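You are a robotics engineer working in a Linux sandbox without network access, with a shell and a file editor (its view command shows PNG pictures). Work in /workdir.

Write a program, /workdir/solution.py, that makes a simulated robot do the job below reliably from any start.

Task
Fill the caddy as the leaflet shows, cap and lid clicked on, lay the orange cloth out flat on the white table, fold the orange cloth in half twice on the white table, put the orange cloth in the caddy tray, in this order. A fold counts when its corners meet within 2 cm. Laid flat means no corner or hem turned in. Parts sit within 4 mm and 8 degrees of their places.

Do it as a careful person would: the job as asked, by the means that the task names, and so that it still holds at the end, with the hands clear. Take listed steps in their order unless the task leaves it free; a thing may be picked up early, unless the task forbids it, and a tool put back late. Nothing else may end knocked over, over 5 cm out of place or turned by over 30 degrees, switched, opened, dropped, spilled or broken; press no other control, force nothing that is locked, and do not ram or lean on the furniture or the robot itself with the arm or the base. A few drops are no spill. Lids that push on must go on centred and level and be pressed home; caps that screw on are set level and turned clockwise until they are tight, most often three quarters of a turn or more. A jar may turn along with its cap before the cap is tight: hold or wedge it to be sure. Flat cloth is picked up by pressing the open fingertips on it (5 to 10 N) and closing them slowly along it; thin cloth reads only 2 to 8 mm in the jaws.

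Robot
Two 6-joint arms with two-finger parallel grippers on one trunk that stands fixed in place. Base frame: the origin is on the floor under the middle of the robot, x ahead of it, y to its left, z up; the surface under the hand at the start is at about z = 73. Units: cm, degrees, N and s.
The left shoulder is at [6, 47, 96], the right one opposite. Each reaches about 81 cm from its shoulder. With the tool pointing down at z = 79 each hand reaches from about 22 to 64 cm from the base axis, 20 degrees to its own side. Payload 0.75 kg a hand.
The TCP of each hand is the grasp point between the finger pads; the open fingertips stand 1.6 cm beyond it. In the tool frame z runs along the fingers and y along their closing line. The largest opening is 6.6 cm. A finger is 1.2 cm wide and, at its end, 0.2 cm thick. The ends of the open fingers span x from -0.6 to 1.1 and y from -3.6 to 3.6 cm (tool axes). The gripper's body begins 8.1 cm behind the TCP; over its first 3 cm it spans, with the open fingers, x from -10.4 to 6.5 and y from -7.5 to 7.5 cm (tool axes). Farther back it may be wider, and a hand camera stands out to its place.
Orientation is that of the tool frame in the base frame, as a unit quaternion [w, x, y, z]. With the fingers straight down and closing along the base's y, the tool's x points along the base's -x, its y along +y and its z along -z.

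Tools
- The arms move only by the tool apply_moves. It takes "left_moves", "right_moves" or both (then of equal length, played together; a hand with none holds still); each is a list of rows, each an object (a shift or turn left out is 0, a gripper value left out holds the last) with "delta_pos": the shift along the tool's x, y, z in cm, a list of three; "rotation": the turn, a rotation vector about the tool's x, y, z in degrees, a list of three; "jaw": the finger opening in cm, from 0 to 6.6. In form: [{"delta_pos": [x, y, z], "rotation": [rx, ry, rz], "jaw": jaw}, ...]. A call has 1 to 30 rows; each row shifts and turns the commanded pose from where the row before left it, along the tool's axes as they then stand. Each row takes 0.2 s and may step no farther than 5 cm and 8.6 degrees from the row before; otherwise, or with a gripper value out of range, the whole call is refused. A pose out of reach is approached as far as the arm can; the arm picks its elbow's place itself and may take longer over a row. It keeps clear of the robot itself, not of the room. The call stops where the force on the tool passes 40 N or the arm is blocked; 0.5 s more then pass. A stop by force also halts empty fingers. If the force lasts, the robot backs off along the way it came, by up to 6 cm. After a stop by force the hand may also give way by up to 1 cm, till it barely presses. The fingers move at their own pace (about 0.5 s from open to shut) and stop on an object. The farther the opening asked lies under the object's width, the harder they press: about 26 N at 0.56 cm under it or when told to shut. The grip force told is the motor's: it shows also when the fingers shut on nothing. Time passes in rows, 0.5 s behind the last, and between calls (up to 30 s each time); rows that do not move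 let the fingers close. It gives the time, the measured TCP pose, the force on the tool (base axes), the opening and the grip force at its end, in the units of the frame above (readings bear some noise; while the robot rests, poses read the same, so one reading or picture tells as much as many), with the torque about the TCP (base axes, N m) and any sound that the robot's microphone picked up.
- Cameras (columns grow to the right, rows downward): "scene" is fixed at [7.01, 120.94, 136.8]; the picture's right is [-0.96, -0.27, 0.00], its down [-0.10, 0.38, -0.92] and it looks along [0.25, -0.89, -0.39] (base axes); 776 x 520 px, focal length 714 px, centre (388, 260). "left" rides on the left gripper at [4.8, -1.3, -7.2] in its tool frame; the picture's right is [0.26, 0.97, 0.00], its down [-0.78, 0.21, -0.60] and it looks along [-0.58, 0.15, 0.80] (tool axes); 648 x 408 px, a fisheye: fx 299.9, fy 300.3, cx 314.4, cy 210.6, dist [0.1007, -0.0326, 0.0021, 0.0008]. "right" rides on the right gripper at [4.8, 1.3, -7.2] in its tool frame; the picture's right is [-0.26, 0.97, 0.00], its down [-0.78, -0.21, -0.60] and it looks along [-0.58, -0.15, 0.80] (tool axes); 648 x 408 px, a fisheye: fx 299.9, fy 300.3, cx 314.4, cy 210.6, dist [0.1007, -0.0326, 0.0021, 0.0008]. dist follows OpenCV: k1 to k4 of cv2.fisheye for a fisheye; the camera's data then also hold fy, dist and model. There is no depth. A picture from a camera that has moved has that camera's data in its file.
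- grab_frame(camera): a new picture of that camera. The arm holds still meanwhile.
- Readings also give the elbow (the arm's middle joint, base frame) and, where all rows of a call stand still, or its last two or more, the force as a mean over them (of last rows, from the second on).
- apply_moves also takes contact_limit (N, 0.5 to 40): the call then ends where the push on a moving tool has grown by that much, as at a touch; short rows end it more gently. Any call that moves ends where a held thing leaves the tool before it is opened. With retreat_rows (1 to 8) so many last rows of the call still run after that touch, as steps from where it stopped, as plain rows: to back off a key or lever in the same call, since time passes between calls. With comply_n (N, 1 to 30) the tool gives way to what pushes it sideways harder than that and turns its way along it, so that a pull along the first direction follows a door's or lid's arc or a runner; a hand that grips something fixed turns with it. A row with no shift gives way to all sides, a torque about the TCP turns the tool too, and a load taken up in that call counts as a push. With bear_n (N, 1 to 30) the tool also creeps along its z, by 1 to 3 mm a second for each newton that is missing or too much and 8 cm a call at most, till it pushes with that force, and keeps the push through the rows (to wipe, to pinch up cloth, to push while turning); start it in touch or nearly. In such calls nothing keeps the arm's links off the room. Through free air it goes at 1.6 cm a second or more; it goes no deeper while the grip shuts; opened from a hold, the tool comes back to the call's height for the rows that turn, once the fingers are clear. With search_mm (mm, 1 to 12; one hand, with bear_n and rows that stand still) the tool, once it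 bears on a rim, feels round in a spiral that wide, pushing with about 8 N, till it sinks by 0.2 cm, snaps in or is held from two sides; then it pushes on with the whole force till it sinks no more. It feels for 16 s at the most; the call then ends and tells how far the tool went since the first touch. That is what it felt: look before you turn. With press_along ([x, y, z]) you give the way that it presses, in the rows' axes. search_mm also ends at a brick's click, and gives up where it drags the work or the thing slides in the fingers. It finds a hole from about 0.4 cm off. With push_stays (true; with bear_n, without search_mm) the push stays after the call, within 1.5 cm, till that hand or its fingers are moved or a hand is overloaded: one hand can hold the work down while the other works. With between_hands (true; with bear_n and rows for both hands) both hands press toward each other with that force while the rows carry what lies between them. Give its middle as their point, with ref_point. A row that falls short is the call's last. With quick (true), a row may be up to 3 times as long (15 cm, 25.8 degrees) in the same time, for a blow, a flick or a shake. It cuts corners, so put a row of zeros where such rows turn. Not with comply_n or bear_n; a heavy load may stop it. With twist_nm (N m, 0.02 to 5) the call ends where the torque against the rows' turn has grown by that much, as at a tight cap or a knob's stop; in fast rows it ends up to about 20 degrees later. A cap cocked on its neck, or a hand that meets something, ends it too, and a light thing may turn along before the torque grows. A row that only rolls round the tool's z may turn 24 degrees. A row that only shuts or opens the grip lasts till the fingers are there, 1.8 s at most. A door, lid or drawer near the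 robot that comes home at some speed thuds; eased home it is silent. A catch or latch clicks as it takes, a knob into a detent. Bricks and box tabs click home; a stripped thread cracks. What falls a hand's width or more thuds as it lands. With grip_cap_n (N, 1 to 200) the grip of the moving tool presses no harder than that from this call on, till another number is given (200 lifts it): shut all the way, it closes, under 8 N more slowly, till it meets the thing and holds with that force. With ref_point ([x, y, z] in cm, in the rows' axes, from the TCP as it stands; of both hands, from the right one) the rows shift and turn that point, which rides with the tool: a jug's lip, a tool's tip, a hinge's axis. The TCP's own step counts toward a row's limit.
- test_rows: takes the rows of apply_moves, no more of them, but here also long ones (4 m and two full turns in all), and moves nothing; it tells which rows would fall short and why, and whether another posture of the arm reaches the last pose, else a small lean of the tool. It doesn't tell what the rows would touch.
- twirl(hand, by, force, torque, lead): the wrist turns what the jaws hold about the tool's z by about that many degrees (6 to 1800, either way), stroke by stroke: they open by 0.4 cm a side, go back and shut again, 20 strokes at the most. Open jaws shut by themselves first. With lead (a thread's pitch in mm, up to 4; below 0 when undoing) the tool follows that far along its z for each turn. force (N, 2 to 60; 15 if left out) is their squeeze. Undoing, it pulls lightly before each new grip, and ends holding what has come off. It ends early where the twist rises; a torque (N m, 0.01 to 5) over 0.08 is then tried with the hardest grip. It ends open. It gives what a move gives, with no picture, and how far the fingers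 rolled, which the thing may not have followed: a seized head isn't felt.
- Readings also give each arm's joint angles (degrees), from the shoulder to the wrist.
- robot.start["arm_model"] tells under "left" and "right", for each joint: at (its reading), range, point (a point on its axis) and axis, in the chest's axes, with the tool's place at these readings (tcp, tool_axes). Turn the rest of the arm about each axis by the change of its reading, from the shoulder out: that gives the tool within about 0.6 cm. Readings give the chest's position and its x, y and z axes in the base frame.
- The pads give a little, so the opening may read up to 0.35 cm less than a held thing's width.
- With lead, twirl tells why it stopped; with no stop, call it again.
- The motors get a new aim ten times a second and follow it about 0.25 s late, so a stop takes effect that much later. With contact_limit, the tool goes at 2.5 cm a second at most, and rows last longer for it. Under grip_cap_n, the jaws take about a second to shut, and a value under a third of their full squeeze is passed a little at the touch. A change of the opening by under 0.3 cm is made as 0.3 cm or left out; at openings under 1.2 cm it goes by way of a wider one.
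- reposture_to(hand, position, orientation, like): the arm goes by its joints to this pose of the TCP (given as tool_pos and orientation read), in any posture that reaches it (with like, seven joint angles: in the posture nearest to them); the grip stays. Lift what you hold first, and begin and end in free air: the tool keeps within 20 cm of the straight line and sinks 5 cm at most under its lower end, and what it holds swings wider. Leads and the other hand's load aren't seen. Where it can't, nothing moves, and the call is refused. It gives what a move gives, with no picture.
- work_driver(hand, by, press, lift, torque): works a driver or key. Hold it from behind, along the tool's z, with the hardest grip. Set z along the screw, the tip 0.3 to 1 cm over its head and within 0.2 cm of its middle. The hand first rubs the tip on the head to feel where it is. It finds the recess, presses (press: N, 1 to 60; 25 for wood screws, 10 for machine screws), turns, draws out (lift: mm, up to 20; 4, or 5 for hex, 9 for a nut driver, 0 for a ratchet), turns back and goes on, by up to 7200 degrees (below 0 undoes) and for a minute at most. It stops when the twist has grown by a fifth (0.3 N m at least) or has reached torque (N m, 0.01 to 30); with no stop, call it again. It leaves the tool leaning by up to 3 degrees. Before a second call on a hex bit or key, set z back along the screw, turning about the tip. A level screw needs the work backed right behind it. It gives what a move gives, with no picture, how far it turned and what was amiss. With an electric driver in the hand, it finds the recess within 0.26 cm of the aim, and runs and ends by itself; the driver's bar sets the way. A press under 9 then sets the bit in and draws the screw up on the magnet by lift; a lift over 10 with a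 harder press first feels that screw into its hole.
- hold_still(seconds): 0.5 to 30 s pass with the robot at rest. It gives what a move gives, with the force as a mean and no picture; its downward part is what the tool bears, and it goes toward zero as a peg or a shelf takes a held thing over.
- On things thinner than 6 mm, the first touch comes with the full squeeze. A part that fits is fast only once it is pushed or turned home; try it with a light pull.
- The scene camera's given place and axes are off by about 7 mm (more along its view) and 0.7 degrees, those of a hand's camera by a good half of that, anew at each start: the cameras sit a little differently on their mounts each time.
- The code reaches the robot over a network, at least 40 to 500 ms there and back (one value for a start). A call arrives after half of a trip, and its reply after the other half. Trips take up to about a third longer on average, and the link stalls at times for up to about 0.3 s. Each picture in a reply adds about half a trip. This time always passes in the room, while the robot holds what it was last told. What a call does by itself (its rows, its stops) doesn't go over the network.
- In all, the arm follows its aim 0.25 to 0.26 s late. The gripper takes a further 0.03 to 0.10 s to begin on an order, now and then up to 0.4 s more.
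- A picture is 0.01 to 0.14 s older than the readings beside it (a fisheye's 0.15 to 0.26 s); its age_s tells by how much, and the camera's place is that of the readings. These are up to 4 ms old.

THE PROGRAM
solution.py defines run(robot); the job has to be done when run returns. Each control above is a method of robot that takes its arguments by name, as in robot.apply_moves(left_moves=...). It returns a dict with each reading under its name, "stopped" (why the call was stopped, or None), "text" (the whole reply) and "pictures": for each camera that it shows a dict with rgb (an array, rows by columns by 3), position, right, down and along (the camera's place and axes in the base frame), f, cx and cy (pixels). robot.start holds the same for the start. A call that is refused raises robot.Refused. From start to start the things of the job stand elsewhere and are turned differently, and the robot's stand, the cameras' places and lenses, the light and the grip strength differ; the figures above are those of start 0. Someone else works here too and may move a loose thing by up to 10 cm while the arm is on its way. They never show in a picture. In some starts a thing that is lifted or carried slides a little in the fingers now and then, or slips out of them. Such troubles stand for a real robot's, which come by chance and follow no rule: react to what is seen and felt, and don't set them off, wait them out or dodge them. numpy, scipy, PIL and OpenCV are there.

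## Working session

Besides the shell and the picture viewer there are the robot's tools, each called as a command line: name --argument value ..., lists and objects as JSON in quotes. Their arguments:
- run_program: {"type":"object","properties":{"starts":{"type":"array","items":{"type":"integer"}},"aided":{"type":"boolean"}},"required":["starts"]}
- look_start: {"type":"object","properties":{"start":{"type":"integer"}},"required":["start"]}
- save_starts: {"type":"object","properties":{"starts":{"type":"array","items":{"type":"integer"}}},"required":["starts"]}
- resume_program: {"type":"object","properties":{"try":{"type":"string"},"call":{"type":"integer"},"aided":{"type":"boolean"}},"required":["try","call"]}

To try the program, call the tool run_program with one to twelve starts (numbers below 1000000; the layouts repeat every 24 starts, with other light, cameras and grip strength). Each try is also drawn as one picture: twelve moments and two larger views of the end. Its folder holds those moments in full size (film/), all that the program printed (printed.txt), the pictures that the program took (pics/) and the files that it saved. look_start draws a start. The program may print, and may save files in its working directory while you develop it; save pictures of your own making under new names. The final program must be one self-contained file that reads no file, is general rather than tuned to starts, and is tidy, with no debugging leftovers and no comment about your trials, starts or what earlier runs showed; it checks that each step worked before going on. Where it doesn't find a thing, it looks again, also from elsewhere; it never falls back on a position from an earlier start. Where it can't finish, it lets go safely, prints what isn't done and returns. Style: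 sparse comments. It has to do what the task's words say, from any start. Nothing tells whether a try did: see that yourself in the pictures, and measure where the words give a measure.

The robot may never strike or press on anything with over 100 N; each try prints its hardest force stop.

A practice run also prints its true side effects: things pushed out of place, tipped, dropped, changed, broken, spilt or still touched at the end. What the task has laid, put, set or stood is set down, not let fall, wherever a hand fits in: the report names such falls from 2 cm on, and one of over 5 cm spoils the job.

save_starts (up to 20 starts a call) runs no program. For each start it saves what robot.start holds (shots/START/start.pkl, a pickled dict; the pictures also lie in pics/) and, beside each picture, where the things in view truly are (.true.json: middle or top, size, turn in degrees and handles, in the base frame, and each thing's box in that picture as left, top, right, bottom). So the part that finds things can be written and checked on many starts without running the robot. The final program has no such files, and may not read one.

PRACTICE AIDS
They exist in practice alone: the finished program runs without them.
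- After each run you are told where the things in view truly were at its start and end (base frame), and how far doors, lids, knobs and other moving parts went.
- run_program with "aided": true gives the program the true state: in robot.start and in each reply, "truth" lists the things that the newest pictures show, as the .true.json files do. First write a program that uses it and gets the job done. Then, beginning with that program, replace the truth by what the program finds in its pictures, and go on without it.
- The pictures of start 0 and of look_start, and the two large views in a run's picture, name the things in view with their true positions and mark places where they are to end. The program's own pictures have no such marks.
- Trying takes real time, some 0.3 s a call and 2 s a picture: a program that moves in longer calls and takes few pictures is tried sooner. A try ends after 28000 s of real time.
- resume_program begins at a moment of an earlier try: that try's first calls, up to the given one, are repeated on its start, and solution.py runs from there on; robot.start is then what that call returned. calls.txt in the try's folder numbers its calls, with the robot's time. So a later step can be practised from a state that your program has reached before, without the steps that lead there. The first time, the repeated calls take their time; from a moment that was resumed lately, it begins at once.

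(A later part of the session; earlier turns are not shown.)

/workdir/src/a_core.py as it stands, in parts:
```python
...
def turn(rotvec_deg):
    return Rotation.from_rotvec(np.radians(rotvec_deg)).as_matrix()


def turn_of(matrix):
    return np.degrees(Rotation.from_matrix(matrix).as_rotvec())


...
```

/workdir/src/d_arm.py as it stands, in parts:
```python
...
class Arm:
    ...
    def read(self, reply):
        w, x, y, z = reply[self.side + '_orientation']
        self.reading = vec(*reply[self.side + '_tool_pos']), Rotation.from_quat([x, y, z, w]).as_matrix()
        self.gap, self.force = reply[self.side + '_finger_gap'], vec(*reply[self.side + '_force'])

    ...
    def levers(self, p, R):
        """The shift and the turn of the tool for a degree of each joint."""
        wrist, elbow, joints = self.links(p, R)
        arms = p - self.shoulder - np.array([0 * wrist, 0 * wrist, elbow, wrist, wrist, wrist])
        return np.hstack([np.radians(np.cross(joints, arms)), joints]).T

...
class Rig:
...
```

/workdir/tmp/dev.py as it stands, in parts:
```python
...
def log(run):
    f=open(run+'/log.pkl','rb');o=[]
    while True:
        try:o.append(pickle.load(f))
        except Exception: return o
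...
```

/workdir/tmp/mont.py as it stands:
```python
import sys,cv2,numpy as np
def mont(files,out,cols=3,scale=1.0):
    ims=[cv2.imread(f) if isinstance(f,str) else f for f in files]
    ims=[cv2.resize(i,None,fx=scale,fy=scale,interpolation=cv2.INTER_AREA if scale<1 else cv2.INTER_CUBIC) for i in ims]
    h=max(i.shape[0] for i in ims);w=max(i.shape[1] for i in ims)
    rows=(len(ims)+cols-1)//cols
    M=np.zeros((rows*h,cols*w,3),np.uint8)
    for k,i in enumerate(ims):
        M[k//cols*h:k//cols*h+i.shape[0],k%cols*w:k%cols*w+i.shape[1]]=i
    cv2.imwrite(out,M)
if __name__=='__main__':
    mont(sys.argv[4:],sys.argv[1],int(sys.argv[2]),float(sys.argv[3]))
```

```bash
cd /workdir && cat src/h_fold.py; cat exp/clothlog.py; cat runs/027_start1/notes.txt | head -150
```

```text
class Hem:
    """A hand at an edge of the cloth. inward leads into the cloth; along leads from a corner along the edge."""

    def __init__(self, arm, corner, inward, along, inset, yaw, pitch=0):
        self.arm, self.corner, self.inward, self.along, self.inset = arm, corner, inward, along, inset
        self.yaw, self.pitch = arm.yaw_at(corner, yaw), pitch
        self.depth, self.level, self.held = 0.0, 0.0, inward

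    def pose(self, p, z, lean, inward=None):
        """Leaned so that the fingers point into the cloth, and pitched as far as the reach asks for."""
        inward = self.inward if inward is None else inward
        yaw = self.yaw + wrap(heading(inward) - heading(self.inward))
        poses = [tip_pose(at(p, TABLE + z), yaw, lean * inward + pitch * toward(yaw)) for pitch in range(self.pitch, 40, 2)]
        return next((q for q in poses if self.arm.spare(q) > 0.7), max(poses, key=self.arm.spare))


class Folding(ClothWork):
    LEAN, OUTSIDE = 25, 0.7

    @staticmethod
    def edge_of(sheet, p, inward):
        """Where a line through p enters the cloth."""
        steps = np.arange(-4, 4, 0.05)[:, None]
        inside = np.max([sheet.depth(p + steps * inward + t * across(inward)) for t in (-0.6, 0, 0.6)], 0) > 0
        return p + inward * steps[inside.argmax()] if inside.any() and not inside[0] else p

    def shut(self, arm, force):
        for _ in range(3):
            if not arm.press(force, jaws=np.r_[np.linspace(arm.gap, 0, int(arm.gap / self.PACE) + 2)[1:], 0, 0]):
                break

    def over(self, hems, opening):
        ways = {}
        for hem in hems:
            q = hem.pose(hem.corner + hem.inset * hem.along + hem.inward, 6, 2)
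            ways[hem.arm] = [hem.arm.eased(raised(q, np.clip(hem.arm.aim[2] - q[2], 0, 10))), q]
        self.cell.go(ways, step=4.8, jaw=opening, rest=1)

    def take_hem(self, hem, opening, least, thickness):
        """One finger pins the cloth while the other, on the table, pushes the hem up between them."""
        arm = hem.arm
        for roll in (2, 0, 4):
            sheet = Sheet(*self.views, [arm.look()], level=TABLE + thickness)
            seen = sheet.corner_near(hem.corner, 3.5)
            hem.corner = seen.p if seen else hem.corner
            edge = self.edge_of(sheet, hem.corner + hem.inset * hem.along, hem.inward)
            lag = np.r_[(arm.aim - arm.now)[:2], 0, 0, 0, 0]
            arm.go(hem.pose(edge + (opening / 2 - self.OUTSIDE) * hem.inward, 0.7, roll) + 0.5 * lag, jaw=opening)
            arm.press(14, rest=4)
            hem.level = arm.tip[2] - TABLE - thickness
            seen = Sheet([arm.look()], level=arm.tip[2]).corner_near(hem.corner, 2.0)
            hem.corner = seen.p if seen else hem.corner
            pinned = arm.tip[:2] + opening / 2 * hem.inward - hem.corner
            hem.depth, inset = pinned @ hem.inward, pinned @ hem.along
            self.shut(arm, 14)
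            self.note_hem(hem, roll, inset, seen)
            if least < arm.gap < 0.75:
                hem.inset = inset
                return True
            arm.go(raised(arm.aim, 1.5), jaw=1.5)
            self.over([hem], opening)
        return False

    def note_hem(self, *a):
        pass

    def note_step(self, *a):
        pass

    def let_go(self, hems):
        """Opens a little and draws the fingers back along themselves."""
        self.cell.go({hem.arm: [hem.arm.aim] for hem in hems}, jaw=1.6, rest=1)
        self.cell.go({hem.arm: [hem.arm.aim - np.r_[back * hem.arm.R[:, 2] + at(out * hem.held, 0), 0, 0, 0]
                                for back, out in ((1, 0.8), (3, 1.6), (8, 1.6))] for hem in hems}, step=1.5)

    def land(self, hems, corners, inward):
        """Lowers the held flap so that its corners come onto those below. inward leads from these to the fold."""
        def poses(share, height, lags=None):
            ways = {}
            for k, (hem, corner) in enumerate(zip(hems, corners)):
                flap = SIDE / 2 - hem.depth
                p = corner + hem.inset * hem.along + (hem.depth + share * flap) * inward + (lags[k] if lags else 0)
                lean = min(self.LEAN * (1 - share ** 2), 4 * (p[0] - 27.5) if inward[0] > 0.5 else 90)
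                ways[hem.arm] = [hem.pose(p, hem.level + max(height * flap, 1.3), lean * np.sign(inward @ hem.inward))]
            return ways

        for share, height in ((0.68, 0.78), (0.38, 0.52)):
            self.cell.go(poses(share, height), step=2.5, rest=1)
            for k, hem in enumerate(hems):
                seen = Sheet([hem.arm.look()], level=TABLE + hem.level + 0.2).corner_near(corners[k], 3 + 3 * share)
                corners[k] = seen.p if seen and abs(seen.angle - 90) < 35 else corners[k]
                self.note_step('land %.2f %s seen %s' % (share, hem.arm.side[0], seen and (seen.p.round(1), round(seen.angle))))
        near = poses(0.08, 0.25)
        self.cell.go(near, step=2, rest=1)
        self.note_step('near')
        self.cell.go(poses(0, 0, [0.7 * arm.miss(way[0])[:2] for arm, way in near.items()]), step=2, rest=1)
        self.note_step('down', [(c + h.inset * h.along + h.depth * inward).round(1) for h, c in zip(hems, corners)])
        for hem in hems:
            hem.held = inward
        self.let_go(hems)
        self.note_step('off')

    def first_fold(self, sheet):
        """Lifts the cloth by its near edge, lays half of it down and lowers the rest onto that."""
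        corners = sheet.quad()[0]
        order = corners[np.argsort(corners[:, 0])]
        near = order[:2][np.argsort(-order[:2, 1])]
        line = unit(near[0] - near[1])
        hems = [Hem(arm, corner, -across(line), -arm.sign * line, 1.6, heading(-arm.sign * line), 14)
                for arm, corner in zip(self.cell.arms, near)]
        self.over(hems, 3.2)
        if not all(self.take_hem(hem, 3.2, 0.05, 0.1) for hem in hems):
            return self.let_go(hems)
        depth = np.mean([hem.depth for hem in hems])
        free, flap, ahead = SIDE - depth, SIDE / 2 - depth, vec(1, 0)
        self.cell.go({hem.arm: [hem.pose(hem.arm.tip[:2] + s * hem.inward, z, lean) for s, z, lean in ((1.5, 5, 15), (4, 15, self.LEAN))]
                      for hem in hems}, step=3)
        self.note_step('lifted')
        for hem in hems:
            hem.yaw += wrap(-heading(hem.inward))
            hem.inward, hem.along = ahead, vec(0, -hem.arm.sign)
        corners = [vec(max(31.5, self.front + 2.5), 6.5 + hem.arm.sign * (SIDE / 2 - 0.15)) for hem in hems]
        for way in (((4, free + 4), (-3, free + 4), (-2.5, free - 1)), ((2, free - 3.5), (7.5, free - 6.5), (12.5, flap + 3), (13.5, flap))):
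            self.cell.go({hem.arm: [hem.pose(corner + hem.inset * hem.along + s * ahead, z, 15 * (s < 10)) for s, z in way]
                          for hem, corner in zip(hems, corners)}, step=2.5)
            self.note_step('hang')
        self.land(hems, corners, ahead)
        self.middle = np.mean(corners, 0) + SIDE / 4 * ahead

    @staticmethod
    def box_of(sheet):
        """Near right, near left, far right and far left corner of a folded cloth."""
        corners = cv2.boxPoints(cv2.minAreaRect(np.float32(sheet.outline))).astype(float)
        order = corners[np.argsort(corners[:, 0])]
        return [p for pair in (order[:2], order[2:]) for p in pair[np.argsort(pair[:, 1])]]

    def second_fold(self, sheet):
        """Turns the right end over onto the left one, like a page."""
        source, target, far, _ = self.box_of(sheet)
        way = unit(target - source)
        hem = Hem(self.left, source, way, -across(way), 5.5, heading(way) - 90)
        self.cell.park(self.right)
        self.over([hem], 3.8)
        if not self.take_hem(hem, 3.8, 0.15, 0.2):
            return self.let_go([hem])
        flap, start = SIDE / 2 - hem.depth, self.left.tip[:2]
        for share, height in ((0.15, 0.45), (0.5, 0.85), (0.85, 1.0)):
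            self.left.go(hem.pose(start + share * flap * way, 1.5 + height * flap, 0), step=2.5)
            self.note_step('page')
        seen = Sheet([self.left.look()], level=TABLE + hem.level + 0.2).corner_near(target, 5)
        corners = [seen.p if seen else target]
        self.land([hem], corners, -way)
        self.middle = corners[0] + SIDE / 4 * (hem.along - way)

    def stow(self, sheet):
        """Takes the last fold and trails the cloth over the tray's wall."""
        corner, loose, _, _ = self.box_of(sheet)
        way, arm, caddy = unit(loose - corner), self.right, self.cell.caddy
        hem = Hem(arm, corner, way, -across(way), 6, heading(way) - 90)
        self.cell.park(self.left)
        self.over([hem], 4.2)
        if not self.take_hem(hem, 4.2, 0.2, 0.4):
            return self.let_go([hem])
        inward, x = toward(caddy.yaw + 90), hem.inset - SIDE / 4
        arm.go(hem.pose(arm.tip[:2] - 1.5 * way, 5, 15), step=2)
        self.note_step('stow up')
        hem.pitch = 10
        for y, z in ((14, 9), (5, 9), (0, 8), (hem.depth - 5, 5), (hem.depth - SIDE / 4 - 0.5, 2.2)):
            arm.go(hem.pose(caddy.world([x, y, 0]), hem.level + z, self.LEAN, inward), step=2.5)
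            self.note_step('stow')
        self.let_go([hem])
        self.note_step('off')

def plan_pic(v, x=(20, 66), y=(-32, 36), cell=0.16):
    g = np.stack(np.meshgrid(np.arange(x[1], x[0], -cell), np.arange(y[1], y[0], -cell), indexing='ij'), -1)
    px = v.pixels(np.dstack([g, np.full(g.shape[:2], 73.2)]))
    im = sample(v.rgb / v.white * 215, px); ok = v.sees(px)
    return np.clip(im, 0, 255)[:, :, ::-1], ok, lambda p: tuple(int(round(a)) for a in ((y[1] - p[1]) / cell, (x[1] - p[0]) / cell))


class Watched(Folding):
    k = 0; im = None; used = None
    def save(self):
        if self.im is not None: cv2.imwrite('s%02d.png' % self.k, self.im)
    def dump(self):
        c = self.cell
        st = dict(arms={a.side: {k: v for k, v in vars(a).items() if k not in ('rig', 'mount')} for a in c.arms},
                  mounts={a.side: vars(a.mount) for a in c.arms}, caddy=(c.caddy.origin, c.caddy.yaw), truth=c.robot.truth,
                  work=dict(held_at=self.held_at, middle=self.middle))
        pickle.dump(st, open('state%03d.pkl' % c.robot.n, 'wb'))
    def survey(self):
        S = super().survey(); robot = self.cell.robot
        a, oa, f = plan_pic(self.views[-1][0], y=(self.y - 25, self.y + 25))
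        self.im = np.ascontiguousarray(a.astype(np.uint8)); self.f = f; self.k += 1
        txt = ''
        if 'orange cloth' in robot.truth:
            C, t = cloth(robot); txt = '%.2f' % t['lies_open']
            for i, p in enumerate(C): cv2.circle(self.im, f(p), 3, [(255, 0, 0), (255, 255, 0), (255, 0, 255), (255, 255, 255)][i], -1 if p[2] < 73.22 else 1)
            note(robot.n, 'SURVEY', self.k, 'area', S.area / 729, 'open', txt, C.round(1).ravel(), 'flat', self.is_flat(S), 'stray', S.quad()[1])
        else: note(robot.n, 'SURVEY', self.k, 'area', S.area / 729)
        for c in S.corners: cv2.circle(self.im, f(c.p), 1, (0, 200, 0), -1)
        cv2.putText(self.im, '%d/%d a%.2f %s' % (START, self.k, S.area / 729, txt), (4, 14), 0, .5, (0, 0, 255), 1)
        self.save(); self.dump()
        return S
    def note_pinch(self, p, sheet, attempt):
        arm = p.arm; line = toward(p.q[3] + 90) * p.opening / 2; t = arm.tip[:2]
        m = min(sheet.depth(t + line), sheet.depth(t - line))
        note(self.cell.robot.n, ' pinch', arm.side[0], attempt, p.spot.round(1), 'off', (arm.tip - at(p.spot, 73)).round(1), 'yaw', round(p.q[3]), 'lean', round(norm(p.q[4:])), 'op', p.opening, 'margin', float(m), 'GAP', arm.gap, self.used)
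        col = (0, 0, 0) if arm.gap > 0.08 else (0, 0, 255)
        cv2.line(self.im, self.f(t + line), self.f(t - line), col, 1); cv2.putText(self.im, '%.2f' % arm.gap, self.f(t + (1.5, 2)), 0, .35, col, 1); self.save()
    def note_stretch(self, wanted, span):
        note('   stretch', wanted, span, self.left.gap, self.right.gap)
    def note_hang(self):
        self.right.look()
        if 'orange cloth' in self.cell.robot.truth: note(self.cell.robot.n, '   hang', self.right.tip.round(1), cloth(self.cell.robot)[0].ravel())
    def note_hem(self, hem, roll, inset, seen):
        a = hem.arm
        note(self.cell.robot.n, ' HEM', a.side[0], 'roll', roll, 'tilt', a.now[4:].round(), 'corner', hem.corner.round(1), bool(seen), 'depth', hem.depth, 'inset', inset, 'level', hem.level, 'GAP', a.gap)
        if self.PICS: a.look()
    PICS = False
    def note_step(self, label, *a):
        c = self.cell
        if 'orange cloth' in c.robot.truth:
            note(c.robot.n, '  ', label, *a, *['%s %s %.2f' % (x.side[0].upper(), x.tip.round(1), x.gap) for x in c.arms if x.gap < 2], '|', ' '.join(str(p) for p in cloth(c.robot)[0]))
        if self.PICS and not label.startswith('land'):
            for x in c.arms:
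                if x.gap < 2: x.look()
    def shake_out(self, sheet):
        note('  SHAKE'); super().shake_out(sheet)
caddy err [ 0.43 -0.43] 0.65 0.91 [-0.2 -0.1  0.2 -3.1  0.   5.7 -0.4 -0.4  0.3  1.1  0.8  1.2] 0.25
13   pick right tin [ 32. -44.  77. 127.  -5.   6.] seen [-0.24  0.2  -0.14]
        settle [-0.3  -0.04 -0.4 ] lag [-0.6 -0.  -0.4  0.4 -0.9 -0.6]
        settle [ 0.04  0.04 -0.01] lag [-0.6  0.  -0.4  0.3 -0.8 -0.6]
     close 0.53 [-0.14  0.02  0.1 ] miss [-0.09  0.06 -0.3 ]
        settle [-0.22  0.02 -0.26] lag [-0.5  0.  -0.3  0.3 -0.7 -0.2]
        settle [-0.08  0.02 -0.07] lag [-0.6  0.1 -0.3  0.4 -1.  -0.2]
     close 0.50 [ 0.08  0.03 -0.01] miss [ 0.    0.05 -0.08]
     gap 4.21 [ 0.61 -0.    3.6 ] [-0.14 -0.   -0.99]
     in hand 0.84 [ 0.09 -0.02 -0.07] [-2.5  0.   0.4]
  insert tin yaw 21.48
     in hand 0.82 [ 0.   -0.01 -0.08] [ 0.7  0.2 -0.1]
25     caddy 0.95 292 [ 45.13 -35.62  72.95] [ 0.18 -0.88  0.7 ] base off [ 0.86 -0.01  3.96] [ 0.3 -0.3]
        settle [-0.09  0.07 -0.24] lag [-0.2  0.2 -0.2  0.5 -0.1 -0.4]
     in hand 0.82 [-0.   -0.01  0.  ] [ 0.1  0.2 -0. ]
27     caddy 0.77 163 [ 45.06 -35.73  73.08] [-0.1  -0.21  0.73] base off [0.14 0.03 1.22] [-0.8 -0.6]
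        settle [0.34 0.11 0.01] lag [ 0.2  0.2  0.   0.3  0.4 -0.1]
        settle [0.02 0.05 0.06] lag [ 0.3  0.3  0.1  0.3  0.7 -0.1]
     in hand 0.83 [ 0.   -0.01 -0.  ] [ 0.   0.2 -0. ]
30     caddy 0.80 132 [ 45.06 -35.73  73.18] [-0.22  0.05  0.75] base off [-0.05 -0.07  0.4 ] [ 0.2 -0.1]
31      pressed [ 0.03 -0.05  0.29] [0.3 0.2] 4.21 []
     in hand 0.81 [-0.02 -0.    0.01] [ 0.2  0.  -0. ]
32     caddy 0.82 100 [ 45.08 -35.74  73.14] [-0.05  0.09  0.8 ] base off [ 0.02 -0.03 -0.85] [0.1 0. ]
38   pick right lid [ 42. -22.  75.  80.   1.   8.] seen [-0.05 -0.01 -0.06]
        settle [-0.21  0.25  0.21] lag [-0.2  0.4  0.2  0.1 -0.4  0.7]
        settle [-0.04 -0.09  0.24] lag [-0.2  0.4  0.5  0.2 -0.5  0.6]
     close 0.39 [ 0.17  0.6  -0.39] miss [ 0.13  0.51 -0.55]
44   pick right lid [ 42. -22.  75.  80.   1.   8.] seen [-0.02  0.03 -0.01]
        settle [-0.12  0.22  0.34] lag [-0.1  0.3  0.3  0.2 -0.5  0.7]
        settle [-0.01  0.1   0.24] lag [-0.1  0.4  0.6  0.3 -0.4  0.8]
     close 0.44 [ 0.13  0.25 -0.16] miss [ 0.12  0.35 -0.31]
50   pick right lid [ 42. -22.  75.  80.   1.   8.] seen [ 0.02 -0.03  0.05]
        settle [-0.18  0.25  0.24] lag [-0.2  0.4  0.2  0.3 -0.6  0.6]
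        settle [-0.08  0.05  0.23] lag [-0.3  0.4  0.5  0.4 -0.8  0.5]
     close 0.94 [-0.05  0.04  0.02] miss [-0.13  0.08 -0.15]
        settle [-0.2   0.06  0.05] lag [-0.3  0.3  0.   0.3 -0.6  0.1]
        settle [-0.22  0.06  0.06] lag [-0.5  0.3  0.1  0.5 -1.   0.2]
        settle [-0.19  0.06  0.06] lag [-0.9  0.4  0.1  0.5 -1.4  0.2]
        settle [-0.19  0.06  0.06] lag [-1.3  0.5  0.1  0.6 -1.7  0.3]
        settle [-0.18  0.03  0.06] lag [-1.7  0.6  0.1  0.9 -2.2  0.2]
        settle [ 0.01 -0.03  0.04] lag [-1.9  0.6  0.   1.  -2.6 -0. ]
     close 0.97 [0.   0.01 0.01] miss [ 0.01 -0.02  0.05]
     gap 4.63 [ 0.53 -0.    1.89] [-0.14 -0.   -0.99]
     in hand 0.81 [-0.67 -0.11  0.41] [-6.4  0.2  1.3]
  insert lid yaw 21.43
     in hand 0.78 [ 0.47  0.05 -0.47] [ 4.6 -0.1 -1. ]
66     caddy 0.90 227 [ 45.2  -35.73  72.99] [-0.15 -0.73  0.69] base off [-1.16  0.19  3.93] [-4.6 -2.1]
        settle [0.88 0.1  0.28] lag [ 1.2 -0.1  0.3  0.2 -0.5 -0. ]
        settle [ 0.19  0.08 -0.01] lag [ 1.3 -0.   0.2 -0.1 -0.3  0.2]
     in hand 0.96 [ 0.06  0.04 -0.03] [ 1.3  0.2 -0.2]
69     caddy 0.83 153 [ 45.07 -35.74  73.11] [-0.34 -0.21  0.72] base off [-0.18 -0.07  1.01] [-1.9 -0.2]
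        settle [ 0.27 -0.01  0.25] lag [ 0.6 -0.   0.3 -0.1 -0.4 -0.2]
        settle [ 0.05 -0.08  0.01] lag [ 0.7 -0.1  0.3 -0.3 -0.6 -0.4]
        settle [-0.11  0.03 -0.04] lag [ 0.6 -0.1  0.2 -0.4 -0.3 -0.1]
        settle [-0.13  0.02 -0.04] lag [ 0.4 -0.1  0.2 -0.5 -0.4 -0.1]
        settle [-0.09  0.03  0.08] lag [ 0.2 -0.   0.3 -0.  -0.6 -0. ]
        settle [0.17 0.02 0.32] lag [ 0.4  0.   0.6  0.  -0.3 -0. ]
     in hand 0.77 [0.01 0.   0.03] [ 1.7  0.3 -0.2]
77     caddy 0.84 125 [ 45.08 -35.71  73.13] [ 0.06 -0.1   0.73] base off [-0.49 -0.01  0.2 ] [-0.8  0.2]
        settle [ 0.21 -0.16  0.18] lag [ 0.6 -0.1  0.2 -0.1 -0.3 -0.2]
        settle [ 0.09 -0.18  0.04] lag [ 0.7 -0.3  0.2 -0.2 -0.4 -0.3]
        settle [-0.11 -0.12  0.  ] lag [ 0.5 -0.4  0.2 -0.5 -0.1 -0.1]
        settle [-0.13 -0.12 -0.  ] lag [ 0.4 -0.6  0.2 -0.7  0.  -0. ]
        settle [0.03 0.07 0.4 ] lag [ 0.3 -0.6  0.6 -0.6 -0.1 -0.2]
        settle [0.13 0.12 0.36] lag [ 0.4 -0.5  0.9 -0.6  0.3 -0.1]
     in hand 0.82 [-0.04 -0.03  0.02] [-1.2 -0.4  0.2]
85     caddy 0.83 135 [ 45.12 -35.71  73.11] [-0.03 -0.18  0.65] base off [-0.22 -0.16  0.31] [2.3 0.2]
86      pressed [ 0.53 -0.13  1.12] [ 0.2 -0. ] 4.63 []
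87 STOP stopped in row 4 (right hand): it sank and bears again, or is held from two sides; the com
87      searched [ 0.25 -0.03  0.37] [-3.2 -0.7] 4.63 []
     in hand 0.77 [ 0.1   0.01 -0.02] [-3.3 -0.2  0.6]
88     caddy 0.84 127 [ 45.09 -35.73  73.2 ] [-0.02  0.13  0.65] base off [ 0.17 -0.03 -0.75] [-0.1  0.2]
94   pick right brush [ 33. -36.  80.  22.   7.   3.] seen [-0.39  0.04  0.01]
        settle [-0.75 -0.08 -0.37] lag [-0.5  0.2 -0.4  0.2 -1.4  0.1]
        settle [-0.11 -0.02  0.05] lag [-0.6  0.1 -0.3  0.2 -1.4 -0. ]
     close 0.76 [-0.14  0.06  0.06] miss [-0.25  0.04 -0.29]
        settle [-0.31  0.11 -0.27] lag [-0.6  0.2 -0.3  0.2 -0.9  0.1]
        settle [-0.07 -0.02 -0.07] lag [-0.7  0.2 -0.3  0.1 -1.3  0.1]
     close 0.83 [ 0.   -0.01  0.01] miss [-0.07 -0.03 -0.06]
     gap 1.17 [ 1.09 -0.    6.23] [-0.15 -0.   -0.99]
     in hand 0.86 [ 0.01 -0.03 -0.27] [ 1.7  0.7 -0.2]
  insert brush yaw 42.38
     in hand 0.76 [ 0.42  0.07 -0.01] [-3.5 -0.5  0.6]
106     caddy 0.98 228 [ 45.34 -35.74  73.07] [-0.43 -0.66  0.44] base off [-0.21 -0.02  3.8 ] [3.2 1.8]
        settle [ 0.04 -0.25  0.06] lag [-0.1 -0.4  0.1 -0.2  0.2  0.2]
        settle [ 0.03 -0.01  0.12] lag [-0.1 -0.4  0.1 -0.3  0.3  0.2]
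     in hand 0.95 [0.33 0.07 0.18] [-3.8 -0.9  0.9]
109     caddy 0.93 186 [ 45.32 -35.81  73.19] [-0.58 -0.58  0.63] base off [-0.29 -0.12  0.54] [3.6 1.9]
        settle [ 0.16 -0.02  0.62] lag [ 0.1 -0.2  0.6 -0.   0.4  0.5]
        settle [ 0.41 -0.01  0.62] lag [ 0.5 -0.2  1.2 -0.1  1.5  0.6]
        settle [0.06 0.09 0.02] lag [ 0.6 -0.1  1.3 -0.3  1.4  0.4]
        settle [ 0.    0.09 -0.07] lag [ 0.6 -0.   1.2 -0.4  1.5  0.5]
        settle [-0.03  0.09 -0.11] lag [ 0.6  0.1  1.1 -0.5  1.8  0.5]
        settle [-0.27  0.02 -0.19] lag [ 0.3  0.1  1.1 -0.3  1.3  0.4]
     in hand 0.98 [0.01 0.02 0.13] [-0.8 -0.4  0.2]
117     caddy 0.93 193 [ 45.3  -35.78  73.15] [-0.53 -0.69  0.52] base off [ 0.26 -0.01  0.57] [0.5 0.2]
        settle [0.05 0.11 0.57] lag [0.1 0.2 0.6 0.4 0.3 0.3]
        settle [0.19 0.1  0.45] lag [0.3 0.3 1.  0.4 0.9 0.5]
        settle [0.18 0.09 0.04] lag [0.6 0.4 1.3 0.4 1.5 0.7]
        settle [-0.07  0.07 -0.14] lag [0.5 0.5 1.2 0.3 1.5 0.8]
        settle [-0.19 -0.07 -0.21] lag [0.3 0.4 1.1 0.3 1.5 0.5]
        settle [-0.31 -0.11 -0.27] lag [0.  0.3 0.8 0.3 1.  0.4]
     in hand 0.98 [-0.    0.01  0.04] [-0.2 -0.2  0.1]
125     caddy 0.92 193 [ 45.29 -35.81  73.13] [-0.6  -0.73  0.57] base off [-0.01  0.09  0.34] [-0.  -0.2]
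126      pressed [0.78 0.2  2.84] [-2.8 -0. ] 1.17 []
127 STOP stopped in row 4 (right hand): it sank and bears again, or is held from two sides; the com
127      searched [ 1.29  0.38 -0.16] [-4.1 -0.4] 1.17 []
     in hand 0.46 [0. 0. 0.] [0. 0. 0.]
128     caddy 0.84 140 [ 45.16 -35.84  73.19] [-0.85 -0.62  0.45] base off [ 1.42  0.44 -3.3 ] [-3.5 -1.2]
134   pick right spray [ 29. -21.  79.  49.   5.   6.] seen [0.25 0.71 0.03]
        settle [-0.61 -0.27 -0.32] lag [-0.6  0.  -0.3  0.2 -1.6  0.1]
        settle [ 0.   -0.07  0.03] lag [-0.7 -0.  -0.3  0.7 -1.6  0.1]
     close 0.91 [-0.14 -0.05  0.08] miss [-0.14 -0.12 -0.3 ]
        settle [-0.27 -0.09 -0.23] lag [-0.6 -0.1 -0.2  0.  -1.4 -0.2]
        settle [-0.05 -0.06 -0.12] lag [-0.6 -0.2 -0.3  0.2 -1.6 -0.3]
     close 0.89 [-0.01 -0.02 -0.01] miss [-0.05 -0.09 -0.12]
     gap 3.04 [1.01 0.   6.11] [-0.15 -0.   -0.99]
     in hand 1.00 [-0.07  0.01 -0.14] [ 0.9  0.5 -0.1]
  insert spray yaw 63.42
     in hand 1.00 [-0.    0.   -0.06] [ 0.3  0.1 -0. ]
146     caddy 0.85 107 [ 45.4  -35.75  73.16] [-0.49 -0.6   0.59] base off [0.02 0.04 4.25] [-0.9  0.2]
        settle [-0.16 -0.11 -0.48] lag [-0.2 -0.2 -0.5 -0.1 -0.9  0.3]
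        settle [ 0.03 -0.1   0.06] lag [-0.2 -0.3 -0.4 -0.1 -1.   0. ]
     in hand 1.00 [ 0.    0.01 -0.03] [ 0.1 -0.1 -0. ]
149     caddy 0.77 99 [ 45.35 -35.77  73.13] [-0.46 -0.61  0.55] base off [0.04 0.15 1.  ] [-0.6 -0.3]
        settle [ 0.01 -0.08 -0.27] lag [-0.1 -0.2 -0.3 -0.1 -0.5 -0.1]
        settle [0.18 0.   0.02] lag [ 0.1 -0.2 -0.3 -0.1 -0.3  0.1]
        settle [ 0.17 -0.    0.29] lag [ 0.2 -0.2  0.  -0.1  0.1  0.2]
        settle [-0.03 -0.05 -0.07] lag [ 0.2 -0.3 -0.  -0.2  0.1  0.3]
     in hand 1.00 [-0.01  0.01 -0.02] [ 0.2 -0.  -0. ]
154     caddy 0.76 96 [ 45.33 -35.77  73.18] [-0.47 -0.55  0.6 ] base off [0.03 0.03 0.56] [0.1 0. ]
155      pressed [0.14 0.05 3.38] [-0.5  0.4] 3.04 []
156 STOP stopped in row 4 (right hand): it sank and bears again, or is held from two sides; the com
156      searched [0.01 0.01 0.6 ] [-0.8 -0.8] 3.04 []
     in hand 1.00 [ 0.26  0.05 -0.19] [-2.1 -0.4  0.3]
157     caddy 0.91 101 [ 45.36 -35.74  73.12] [-0.24 -0.56  0.59] base off [-0.19 -0.25 -2.32] [1.1 0.7]
163   pick right cap [ 29. -11.  76.  42.   6.   5.] seen [-0.29  0.2  -0.13]
        settle [-0.13  0.22  0.04] lag [-0.1  0.5  0.  -0.2 -0.7  1. ]
     close 0.95 [ 0.04  0.05 -0.04] miss [-0.1   0.27 -0.4 ]
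        settle [-0.13  0.22 -0.02] lag [-0.1  0.4 -0.  -0.2 -0.8  1. ]
        settle [-0.04  0.1  -0.  ] lag [-0.2  0.5 -0.  -0.  -1.   1.2]
     close 0.92 [-0.01 -0.03  0.07] miss [-0.05  0.07  0.07]
     gap 2.81 [0.6  0.   2.44] [-0.15 -0.   -0.99]
     in hand 1.00 [-0.14 -0.02 -0.05] [ 2.1 -0.2 -0.3]
  insert cap yaw 48.61
     in hand 0.97 [ 0.02  0.02 -0.01] [ 0.4 -0.1 -0. ]
174     caddy 0.85 115 [ 45.43 -35.77  73.28] [-0.62 -0.29  0.52] base off [-0.59 -0.13  3.63] [-0.6 -0.4]
        settle [ 0.03  0.08 -0.26] lag [ 0.2  0.1 -0.3  0.3  0.   0.2]
        settle [ 0.    0.08 -0.06] lag [ 0.2  0.2 -0.3  0.4  0.2  0.4]
     in hand 0.97 [ 0.01  0.01 -0.02] [ 0.4 -0.1 -0. ]
```

```bash
cd /workdir && cat tmp/jc.py | head -40; cat tmp/st.py; cat tmp/dev.py | head -70; cat mk.sh
```

```text
from dev import *
def note(*a): pass
NAMES=dict(tin='putty tin',lid='putty lid',brush='dust brush',spray='screen spray',cap='spray cap')
def load(run):
    class R0: pass
    L=log(run); rb=R0(); rb.start=L[0][3]; rig=Rig(rb); out=[]; T={}
    for e in L:
        for t in e[3].get('truth') or []: T.setdefault(t['name'],t)
    for n,cam,p,r,tt in shots(run):
        if cam=='scene': continue
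        arm=getattr(rig,cam); arm.read(r); v=arm.placed(View(p)); v.n=n; v.T=tt; v.gap=arm.gap; out.append(v)
    return rig,out,T
def adjust(rig, caddy, views, sv=(0.1,0.15), sa=(0.25,2)):
    roots, rows = np.vstack([np.sqrt(v.grey) for v in views]), views[0].grey.shape[0]
    usual = [np.linalg.inv(arm.levers(arm.shoulder + vec(42, 0, -8), attitude(0))) for arm in rig.arms]
    def place(x):
        caddy.origin, caddy.R = at(x, TABLE), turn([0, 0, x[2]])
        errors = x[3:].reshape(-1, 6)
        for arm, to_joints, error in zip(rig.arms, usual, errors):
            arm.offsets = to_joints @ error
        for view, error in zip(views, errors[2:]):
            view.arm.reckon(view, error)
    def edges(x):
        place(x)
        seen = [caddy.edges_seen(v) for v in views]
        def image(x):
            place(x)
            return np.concatenate([v.pixels(caddy.world(caddy.pairs[keep])) + (0, k * rows) for k, (v, (keep, _)) in enumerate(zip(views, seen))])
        return np.concatenate([s for _, s in seen]), image
    x = np.r_[caddy.origin[:2], caddy.yaw, np.zeros(12), np.ravel([v.arm.error_in(v) for v in views])]
    mean = np.r_[x[:3], np.zeros(len(x) - 3)]
    spread = np.r_[9, 9, 20, ([sa[0]] * 3 + [sa[1]] * 3) * 2, ([sv[0]] * 3 + [sv[1]] * 3) * len(views)]
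    x, share, count = fit_edges(roots, edges, x, (mean, spread), (3, 5, 4, 3, 2, 2), 0.15)
    place(x)
    return x, share
if __name__=='__main__':
  import time
  for s in map(int,sys.argv[1:]):
    rig,V,T=load(f'runs/025_start{s}'); t0=time.time()
    Rv=[v for v in V if v.arm.side=='right']; Lv=[v for v in V if v.arm.side=='left']
import sys,pickle,numpy as np
# usage: st.py run [n...]  -> stop texts / full texts
f=open('runs/'+sys.argv[1]+'/log.pkl','rb'); want=list(map(int,sys.argv[2:]))
while True:
    try: n,name,kw,r,t=pickle.load(f)
    except EOFError: break
    s='left' if 'left_moves' in kw and 'right_moves' not in kw else 'right'
    if n in want: print(n,name,{k:(len(v) if 'moves' in k else v) for k,v in kw.items()},[l for l in r['text'].split('\n') if not l.startswith(('left_','right_','chest','truth'))][:6], r[s+'_joint angles'], r[s+'_tool_pos'], r[s+'_force'])
    elif not want and (r.get('stopped') or 'out of reach' in r['text']):
        print(n,r.get('stopped') or [l for l in r['text'].split('\n') if 'out of reach' in l][0][55:300], r[s+'_joint angles'], r[s+'_tool_pos'])
import sys,glob,json,pickle,os
sys.path.insert(0,'/workdir/tmp')
from mont import mont
for _f in sorted(glob.glob('/workdir/src/[a-z]_*.py')): exec(compile(open(_f).read(),_f,'exec'))
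np.set_printoptions(precision=2,suppress=True,linewidth=170)
def pic(run,n,cam):
    c=json.load(open(f'{run}/pics/{n:03d}_{cam}.json')); c['rgb']=cv2.imread(f'{run}/pics/{n:03d}_{cam}.png')[:,:,::-1]; return c
def log(run):
    f=open(run+'/log.pkl','rb');o=[]
    while True:
        try:o.append(pickle.load(f))
        except Exception: return o
def shots(run,cam=None):
    """(n,cam,picture,last readings,truth) for each picture of a run"""
    files=sorted(glob.glob(run+'/pics/*.png'),key=lambda f:int(os.path.basename(f).split('_')[0]));o=[];last=None
    js=[(f,json.load(open(f[:-3]+'json'))) for f in files]; k=0
    for e in log(run):
        r=e[3]
        if 'left_tool_pos' in r: last=r
        for c,p in (r.get('pictures') or {}).items():
            m=[i for i,(f,j) in enumerate(js) if f.endswith(c+'.png') and np.allclose(j['position'],p['position']) and j['age_s']==p['age_s']]
            if not m: continue
            f=js.pop(m[0])[0]
            if cam and c!=cam: continue
            o.append((int(os.path.basename(f).split('_')[0]),c,dict(p,rgb=cv2.imread(f)[:,:,::-1]),last,{t['name']:t for t in r.get('truth',[])}))
    return o
def canvas(v,sc=1.5,g=0.75):
    return cv2.resize(np.clip((v.rgb[:,:,::-1]/255.)**g*290,0,255).astype(np.uint8),None,fx=sc,fy=sc,interpolation=cv2.INTER_CUBIC)
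def dots(im,px,sc=1.5,col=(0,255,0),r=1):
    for q in np.reshape(px,(-1,2)):
        if np.all(np.abs(q)<5000): cv2.circle(im,tuple(np.int32(((q+.5)*sc-.5)*16)),int(r*16),col,-1,cv2.LINE_AA,4)
def gn(res,x,its=3,c=1.0,nrob=None):
    x=np.array(x,float)
    for _ in range(its):
        r=res(x);J=np.column_stack([(res(x+1e-4*e)-r)/1e-4 for e in np.eye(len(x))]);d=np.zeros(len(x))
        for _ in range(6):
            m=r+J@d;w=1/(1+(m/c)**2)
            if nrob is not None:w[nrob:]=1
            H=J.T@(w[:,None]*J);d=-np.linalg.solve(H,J.T@(w*r))
        x=x+d
    return x,res(x),np.sqrt(np.diag(np.linalg.inv(H)))
def views_of(run, cams=('left','right'), aided_cal=True):
    """views of a run with the calibration redone from the true caddy"""
    class R0: pass
    L=log(run); rb=R0(); rb.start=L[0][3]; rig=Rig(rb); out=[]; done=set()
    for n,cam,p,r,T in shots(run):
        if cam not in cams: continue
        arm=getattr(rig,cam); arm.read(r); v=arm.placed(View(p)); v.n=n; v.cam=cam; v.T=T
        if cam not in done and 'caddy tray' in T and (cam=='right' or n>0):
            t=T['caddy tray']; cad=Caddy(t['top'][:2],t['yaw']+90); b=v.R,v.p
            if cad.locate(v,v.tool_p,1.0,3.5,8)[0]>0.45: arm.correct(v); arm.shift*=0; done.add(cam)
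            else: v.R,v.p=b
        out.append(v)
    return out
def plan_pic(v,x=(18,72),y=(-35,45),cell=0.2):
    g=np.stack(np.meshgrid(np.arange(x[1],x[0],-cell),np.arange(y[1],y[0],-cell),indexing='ij'),-1)
    px=v.pixels(np.dstack([g,np.full(g.shape[:2],73.2)]))
    im=sample(v.rgb/v.white*210,px)*(0.3+0.7*v.sees(px))[...,None]
    return np.ascontiguousarray(np.clip(im,0,255).astype(np.uint8)[:,:,::-1]), lambda p:np.stack([(y[1]-np.asarray(p)[...,1])/cell,(x[1]-np.asarray(p)[...,0])/cell],-1)
def resumed_views(run, state):
    """views of a resumed run, placed with the calibration in a state file"""
    st=pickle.load(open(state,'rb')); arms={}
    for side in ('left','right'):
        a=object.__new__(Arm); vars(a).update(st['arms'][side]); a.mount=object.__new__(Mount); vars(a.mount).update(st['mounts'][side]); arms[side]=a
    out=[]
    for n,cam,p,r,T in shots(run):
        if cam=='scene' or r is None: continue
        a=arms[cam]; a.read(r); v=a.placed(View(p)); v.n=n; v.cam=cam; v.T=T; v.gap=a.gap; out.append(v)
    return out
#!/bin/bash
# usage: mk.sh file...  -> solution.py
cd /workdir; cat "$@" > solution.py; python3 -m py_compile solution.py && rm -rf __pycache__ && wc -l solution.py
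```

```bash
cd /workdir && cat > tmp/fr.py <<'E'
from dev import *
def trace(run, side='right'):
    class R0: pass
    L=log(run); rb=R0(); rb.start=L[0][3]; rig=Rig(rb); arm=getattr(rig,side)
    p,R=arm.reading; known=False; out=[]; prevj=np.array(rb.start[side+'_joint angles']); 
    known=True
    for n,name,kw,r,t in L[1:]:
        if side+'_tool_pos' not in r: continue
        if name=='apply_moves' and side+'_moves' in kw:
            path=[(p,R)]
            for row in kw[side+'_moves']:
                p=p+R@np.array(row.get('delta_pos',[0,0,0])); R=R@turn(row.get('rotation',[0,0,0])); path.append((p,R))
            before=arm.reading; arm.read(r); j=np.array(r[side+'_joint angles'])
            stopped=r.get('stopped') or 'out of reach' in r['text']
            if 'bear_n' in kw: known=False
            if stopped: p,R=arm.reading; known=True; prevj=j; continue
            if known:
                J=arm.levers(*arm.reading); lag=np.linalg.solve(J,np.r_[p-arm.reading[0],turn_of(R@arm.reading[1].T)])
                mv=np.linalg.solve(J,np.r_[arm.reading[0]-before[0],turn_of(arm.reading[1]@before[1].T)])
                out.append((n,lag,mv,j-prevj,j,arm.reading,arm.gap,path,r[side+'_force']))
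            prevj=j
        elif name=='reposture_to': arm.read(r); p,R=arm.reading
    return out,arm
if __name__=='__main__':
    out,arm=trace('runs/'+sys.argv[1])
    for n,lag,mv,dj,j,rd,gap,path,F in out[int(sys.argv[2]):int(sys.argv[3])]:
        print(n,'lag',lag,'mv',mv if np.abs(mv).max()<5 else np.delete(dj,2).round(),np.round(F))
E
python3 tmp/fr.py 027_start1 0 70
```

```text
1 lag [ 0.32 -0.36  0.23 -0.6  -0.12  0.16] mv [-32. -20.  24.   7. -18. -65.] [ 2. -0.  2.]
4 lag [ 0.22  0.27 -0.47 -0.37 -0.19  0.36] mv [ 25.  30.  -9. -10. -14.  65.] [-4. -2. -1.]
6 lag [-0.08 -0.01 -0.43  0.28 -0.04  0.2 ] mv [ 41.  10. -27. -17.  28.  87.] [-3. -5. -2.]
8 lag [-0.07  0.14  0.07 -0.24 -0.03 -0.32] mv [ -54.  -28.   33.   19.  -11. -103.] [3. 1. 0.]
12 lag [-0.02  0.27  0.81 -0.55 -0.42  0.13] mv [  -7.   25.   11.    9.  -32. -143.] [0. 1. 2.]
14 lag [ 0.4   0.16  1.09 -0.28 -0.65  0.59] mv [ 3.46  1.27  3.16  1.15 -4.69  1.8 ] [ 2. -2.  2.]
15 lag [ 0.43  0.47  0.67 -0.77 -0.38  0.58] mv [ 0.  7.  2.  3. -9. -3.] [ 1. -0.  1.]
16 lag [ 0.52  0.5   0.68 -0.75 -0.53  0.78] mv [ 0.05  0.67  0.32 -0.28 -0.47 -0.14] [1. 0. 2.]
18 lag [ 0.29  0.29  0.54 -0.26 -0.18  0.17] mv [ 0.12  0.06  0.01  0.02 -0.45  0.28] [ 1. -0.  2.]
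19 lag [ 0.33  0.49  0.5  -0.28 -0.05  0.07] mv [ 0.11  0.27  0.25 -0.01 -0.48  0.08] [ 1. -0.  2.]
21 lag [ 0.3   0.44  0.5  -0.38 -0.11  0.24] mv [ 0.03  0.05  0.    0.1   0.06 -0.16] [1. 0. 2.]
23 lag [ 0.2  -0.75 -0.18 -0.84  0.2   1.17] mv [ 0. -7. -0. -2.  8.  2.] [-0.  1. -3.]
24 lag [ 0.4   0.13  0.87 -0.47 -1.11  0.17] mv [  2.  29. -57.  -7.  12. 115.] [2. 0. 2.]
26 lag [ 0.38  0.02  0.48 -0.55 -0.45  0.2 ] mv [ 0.  1.  4.  0. -5. -1.] [-0. -1.  0.]
28 lag [ 0.27  0.2  -0.37 -0.21 -0.24  0.11] mv [ 0.03  0.75  0.06 -0.45  0.43  0.11] [-5. -1.  1.]
29 lag [ 0.36  0.03 -0.11 -0.3  -0.64  0.21] mv [ 0.03  0.64 -1.15 -0.04  0.62 -0.04] [-6. -1.  0.]
89 lag [-0.   -0.33  0.   -0.1  -0.14 -0.06] mv [ 0.   -0.   -0.04  0.07  0.52  0.1 ] [-1.  1. -1.]
91 lag [-0.05 -1.17 -0.32 -0.27 -0.15  0.44] mv [ 0. -4. -1. -0.  6.  0.] [ 0.  0. -4.]
93 lag [ 0.23  0.44 -0.18  0.55  0.35 -0.1 ] mv [ 17. -50.  52.  -5.  -2.  19.] [ 4.  0. -0.]
95 lag [ 0.13  1.03 -1.16  0.91  0.33 -0.52] mv [ 0.48  4.51 -0.75 -0.45 -3.35  0.88] [-2. -3.  0.]
96 lag [ 0.25  0.6   0.1   1.49  0.53 -1.23] mv [  0.  15.   4.  -1. -20.   1.] [0. 0. 2.]
97 lag [ 0.45  0.39  0.23  1.02  0.66 -0.61] mv [ 0.01  0.25  0.93  1.19 -0.6  -1.14] [ 1. -0.  2.]
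99 lag [ 0.52  0.21  0.46  0.93  0.16 -0.48] mv [ 0.07  0.02  0.08 -0.77 -0.26  0.87] [ 2. -0.  1.]
100 lag [ 0.49  0.38  0.39  1.19  0.37 -0.62] mv [ 0.35  0.22  0.34  0.21 -0.47 -0.05] [ 1. -1.  0.]
102 lag [ 0.44  0.36  0.32  1.    0.5  -0.73] mv [ 0.05  0.03  0.07  0.2  -0.13  0.09] [ 0. -0.  4.]
104 lag [ 0.28 -0.61 -0.86  0.83  1.04 -0.28] mv [ 0. -7. -1.  0.  9. -0.] [-0. -2. -1.]
105 lag [-0.3   0.11  0.54  0.38 -0.04 -0.71] mv [-12.  37. -68.   5.  32. -34.] [1. 0. 2.]
107 lag [-0.46 -0.44  0.71  0.32 -0.43 -0.45] mv [-0.  0.  6.  2. -9. -2.] [3. 1. 1.]
108 lag [-0.46 -0.51  0.73  0.28 -0.5  -0.33] mv [-0.33  0.01  0.11  0.22 -0.07 -0.45] [2. 0. 1.]
110 lag [-0.44 -0.69  0.03  0.6   0.25 -0.72] mv [-0. -2.  5.  2. -6. -2.] [4. 0. 2.]
111 lag [-0.51 -1.19 -0.23  0.58 -0.08 -0.62] mv [-0.06  0.05 -0.22  0.21  1.04 -0.23] [ 1.  0. -3.]
112 lag [-0.33 -0.94 -0.73  0.25  0.26 -0.09] mv [-0.3  -0.42 -0.36  0.42  0.06 -0.54] [ 2.  2. -1.]
113 lag [-0.24 -0.89 -0.6   0.32 -0.07  0.02] mv [ 0.03 -0.05 -0.08 -0.13 -0.01  0.11] [-0.  0. -3.]
114 lag [-0.12 -0.99 -0.31  0.33 -0.49  0.19] mv [-0.01  0.01 -0.11 -0.01  0.1   0.01] [-1. -1. -2.]
115 lag [-0.06 -1.07 -0.06  0.3  -0.16  0.16] mv [ 0.05 -0.03  0.02  0.02 -0.7   0.22] [ 5.  1. -2.]
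116 lag [ 0.04 -0.99  0.15  0.24 -0.08  0.15] mv [-0.02 -0.29  0.55  0.1  -0.49 -0.02] [ 6.  1. -1.]
118 lag [ 0.07 -0.5  -0.24  0.29  0.38 -0.41] mv [-0.01  0.02  1.6   0.07 -1.74 -0.08] [ 5.  1. -1.]
119 lag [ 0.12 -0.87 -0.45  0.34  0.39 -0.41] mv [ 0.01 -0.15 -0.05  0.02  0.57 -0.07] [ 2.  1. -1.]
120 lag [ 0.19 -0.96 -0.81  0.5   0.14 -0.39] mv [ 0.02 -0.19 -0.61 -0.18  1.12  0.08] [-0. -1. -2.]
121 lag [ 0.24 -0.83 -0.64  0.68 -0.12 -0.42] mv [-0.03 -0.04 -0.21  0.03 -0.32 -0.16] [-0. -1. -2.]
122 lag [ 0.33 -1.08 -0.06  0.31 -0.44 -0.09] mv [-0.04  0.04 -0.13  0.59 -0.16 -0.43] [ 2.  0. -2.]
123 lag [ 0.3  -1.12  0.51  0.25 -0.5  -0.1 ] mv [ 0.03 -0.16  0.27  0.05 -0.69 -0.04] [ 6.  1. -2.]
124 lag [ 0.26 -0.99  0.13  0.08 -0.06  0.17] mv [ 0.01 -0.35  1.31  0.17 -0.96 -0.36] [ 6.  0. -2.]
129 lag [-0.03 -0.28 -0.06  0.05 -0.25 -0.1 ] mv [ 0.03 -0.05 -0.   -0.15  0.63  0.22] [-2. -1. -0.]
131 lag [-0.05 -0.96 -0.57 -0.18 -0.05  0.53] mv [ 0. -8. -5. -2. 14.  3.] [ 0. -0. -2.]
133 lag [-0.07  0.09  0.39  1.54 -0.07 -1.24] mv [ 39. -30.  44. -11.  -7.  40.] [1. 1. 0.]
135 lag [ 0.25  0.38 -0.7   1.65  0.06 -0.98] mv [ 0.  6. -4.  0. -2.  0.] [-1. -2.  0.]
136 lag [ 0.13  0.36  0.16  2.6   0.4  -2.18] mv [  1.  11.   2.  -1. -14.   2.] [2. 2. 0.]
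137 lag [ 0.08  0.23  0.35  2.65  0.28 -2.87] mv [ 0.17  0.09  0.82  1.25 -0.37 -0.35] [-0.  0.  1.]
139 lag [ 0.07  0.19  0.2   2.    0.61 -1.62] mv [-0.01 -0.05  0.41 -0.66 -0.97 -0.09] [1. 1. 1.]
140 lag [ 0.06  0.36  0.25  2.09  0.62 -1.87] mv [-0.01  0.1   0.13  0.88  0.06 -0.61] [0. 0. 1.]
142 lag [ 0.08  0.28  0.36  1.89  0.23 -1.55] mv [-0.03  0.08 -0.12  0.17  0.39 -0.28] [0. 0. 3.]
144 lag [ 0.01 -1.05 -0.32  1.93  0.38 -1.62] mv [ 0. -5. -1.  0.  8.  0.] [ 1.  1. -2.]
145 lag [-0.15  0.47  0.49  0.26 -0.29 -0.27] mv [-33.  28. -59.   6.  32. -50.] [0. 0. 0.]
147 lag [-0.33  0.4   0.4   0.68 -0.03 -0.56] mv [ 0.02  2.68  0.6  -0.05 -3.19 -0.25] [0. 1. 2.]
148 lag [-0.33  0.54  0.    0.36  0.48 -0.38] mv [-0.18  0.14  0.85  0.69 -0.83 -0.53] [2. 1. 0.]
150 lag [-0.21  0.4  -0.03  0.08  0.19 -0.19] mv [ 0.    0.21  0.06 -0.15 -0.19  0.05] [2. 1. 1.]
151 lag [-0.33  0.52 -0.26  0.27  0.03 -0.37] mv [ 0.03  0.26  0.06 -0.15  0.23  0.09] [-4.  0.  0.]
152 lag [-0.36  0.34 -0.46  0.2   0.03 -0.33] mv [-0.06  0.54 -0.47  0.16  0.32 -0.12] [-6. -1.  0.]
153 lag [-0.44  0.26 -0.18  0.33 -0.24 -0.34] mv [ 0.02  0.04 -0.81 -0.12  0.63  0.01] [-6. -2.  0.]
158 lag [ 0.03 -0.2  -0.16  0.07 -0.35  0.1 ] mv [-0.03 -0.09  0.07 -0.09  0.71 -0.05] [-3. -2. -1.]
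160 lag [ 0.01 -1.46  0.18 -0.   -0.52  0.47] mv [ 0. -5. -6. -0. 12.  1.] [-1.  0. -3.]
162 lag [-0.11  0.53  0.15  1.95 -0.33 -1.04] mv [ 43. -19.  47. -12. -32.  70.] [1. 1. 2.]
164 lag [-0.35  0.49 -1.    2.11 -0.06 -1.53] mv [-0.09  4.83 -3.34 -0.09 -0.59  0.09] [-2. -3.  1.]
165 lag [-0.11  0.2  -0.54  1.96 -0.24 -1.47] mv [ 0.  6. -1. -0. -6.  1.] [-2. -3.  1.]
167 lag [-0.1   0.22 -0.41  2.13 -0.31 -1.62] mv [ 0.05  0.59 -0.08 -0.27 -0.58  0.31] [-2. -2.  2.]
168 lag [-0.09  0.24 -0.51  2.62 -0.33 -2.16] mv [ 0.02  0.04 -0.04  0.58 -0.16 -0.19] [-2. -3.  2.]
170 lag [-0.05  0.17 -0.5   2.78  0.15 -2.01] mv [-0.05  0.07 -0.02 -0.12 -0.47 -0.19] [-0. -2.  2.]
172 lag [-0.09 -0.83 -0.71  2.48  0.71 -2.07] mv [ 0. -4. -0.  1.  5. -0.] [ 1.  2. -2.]
173 lag [-0.23  0.99 -1.4   0.44  0.39 -0.67] mv [-41.   9. -40.   8.  33. -52.] [-5. -2.  0.]
```

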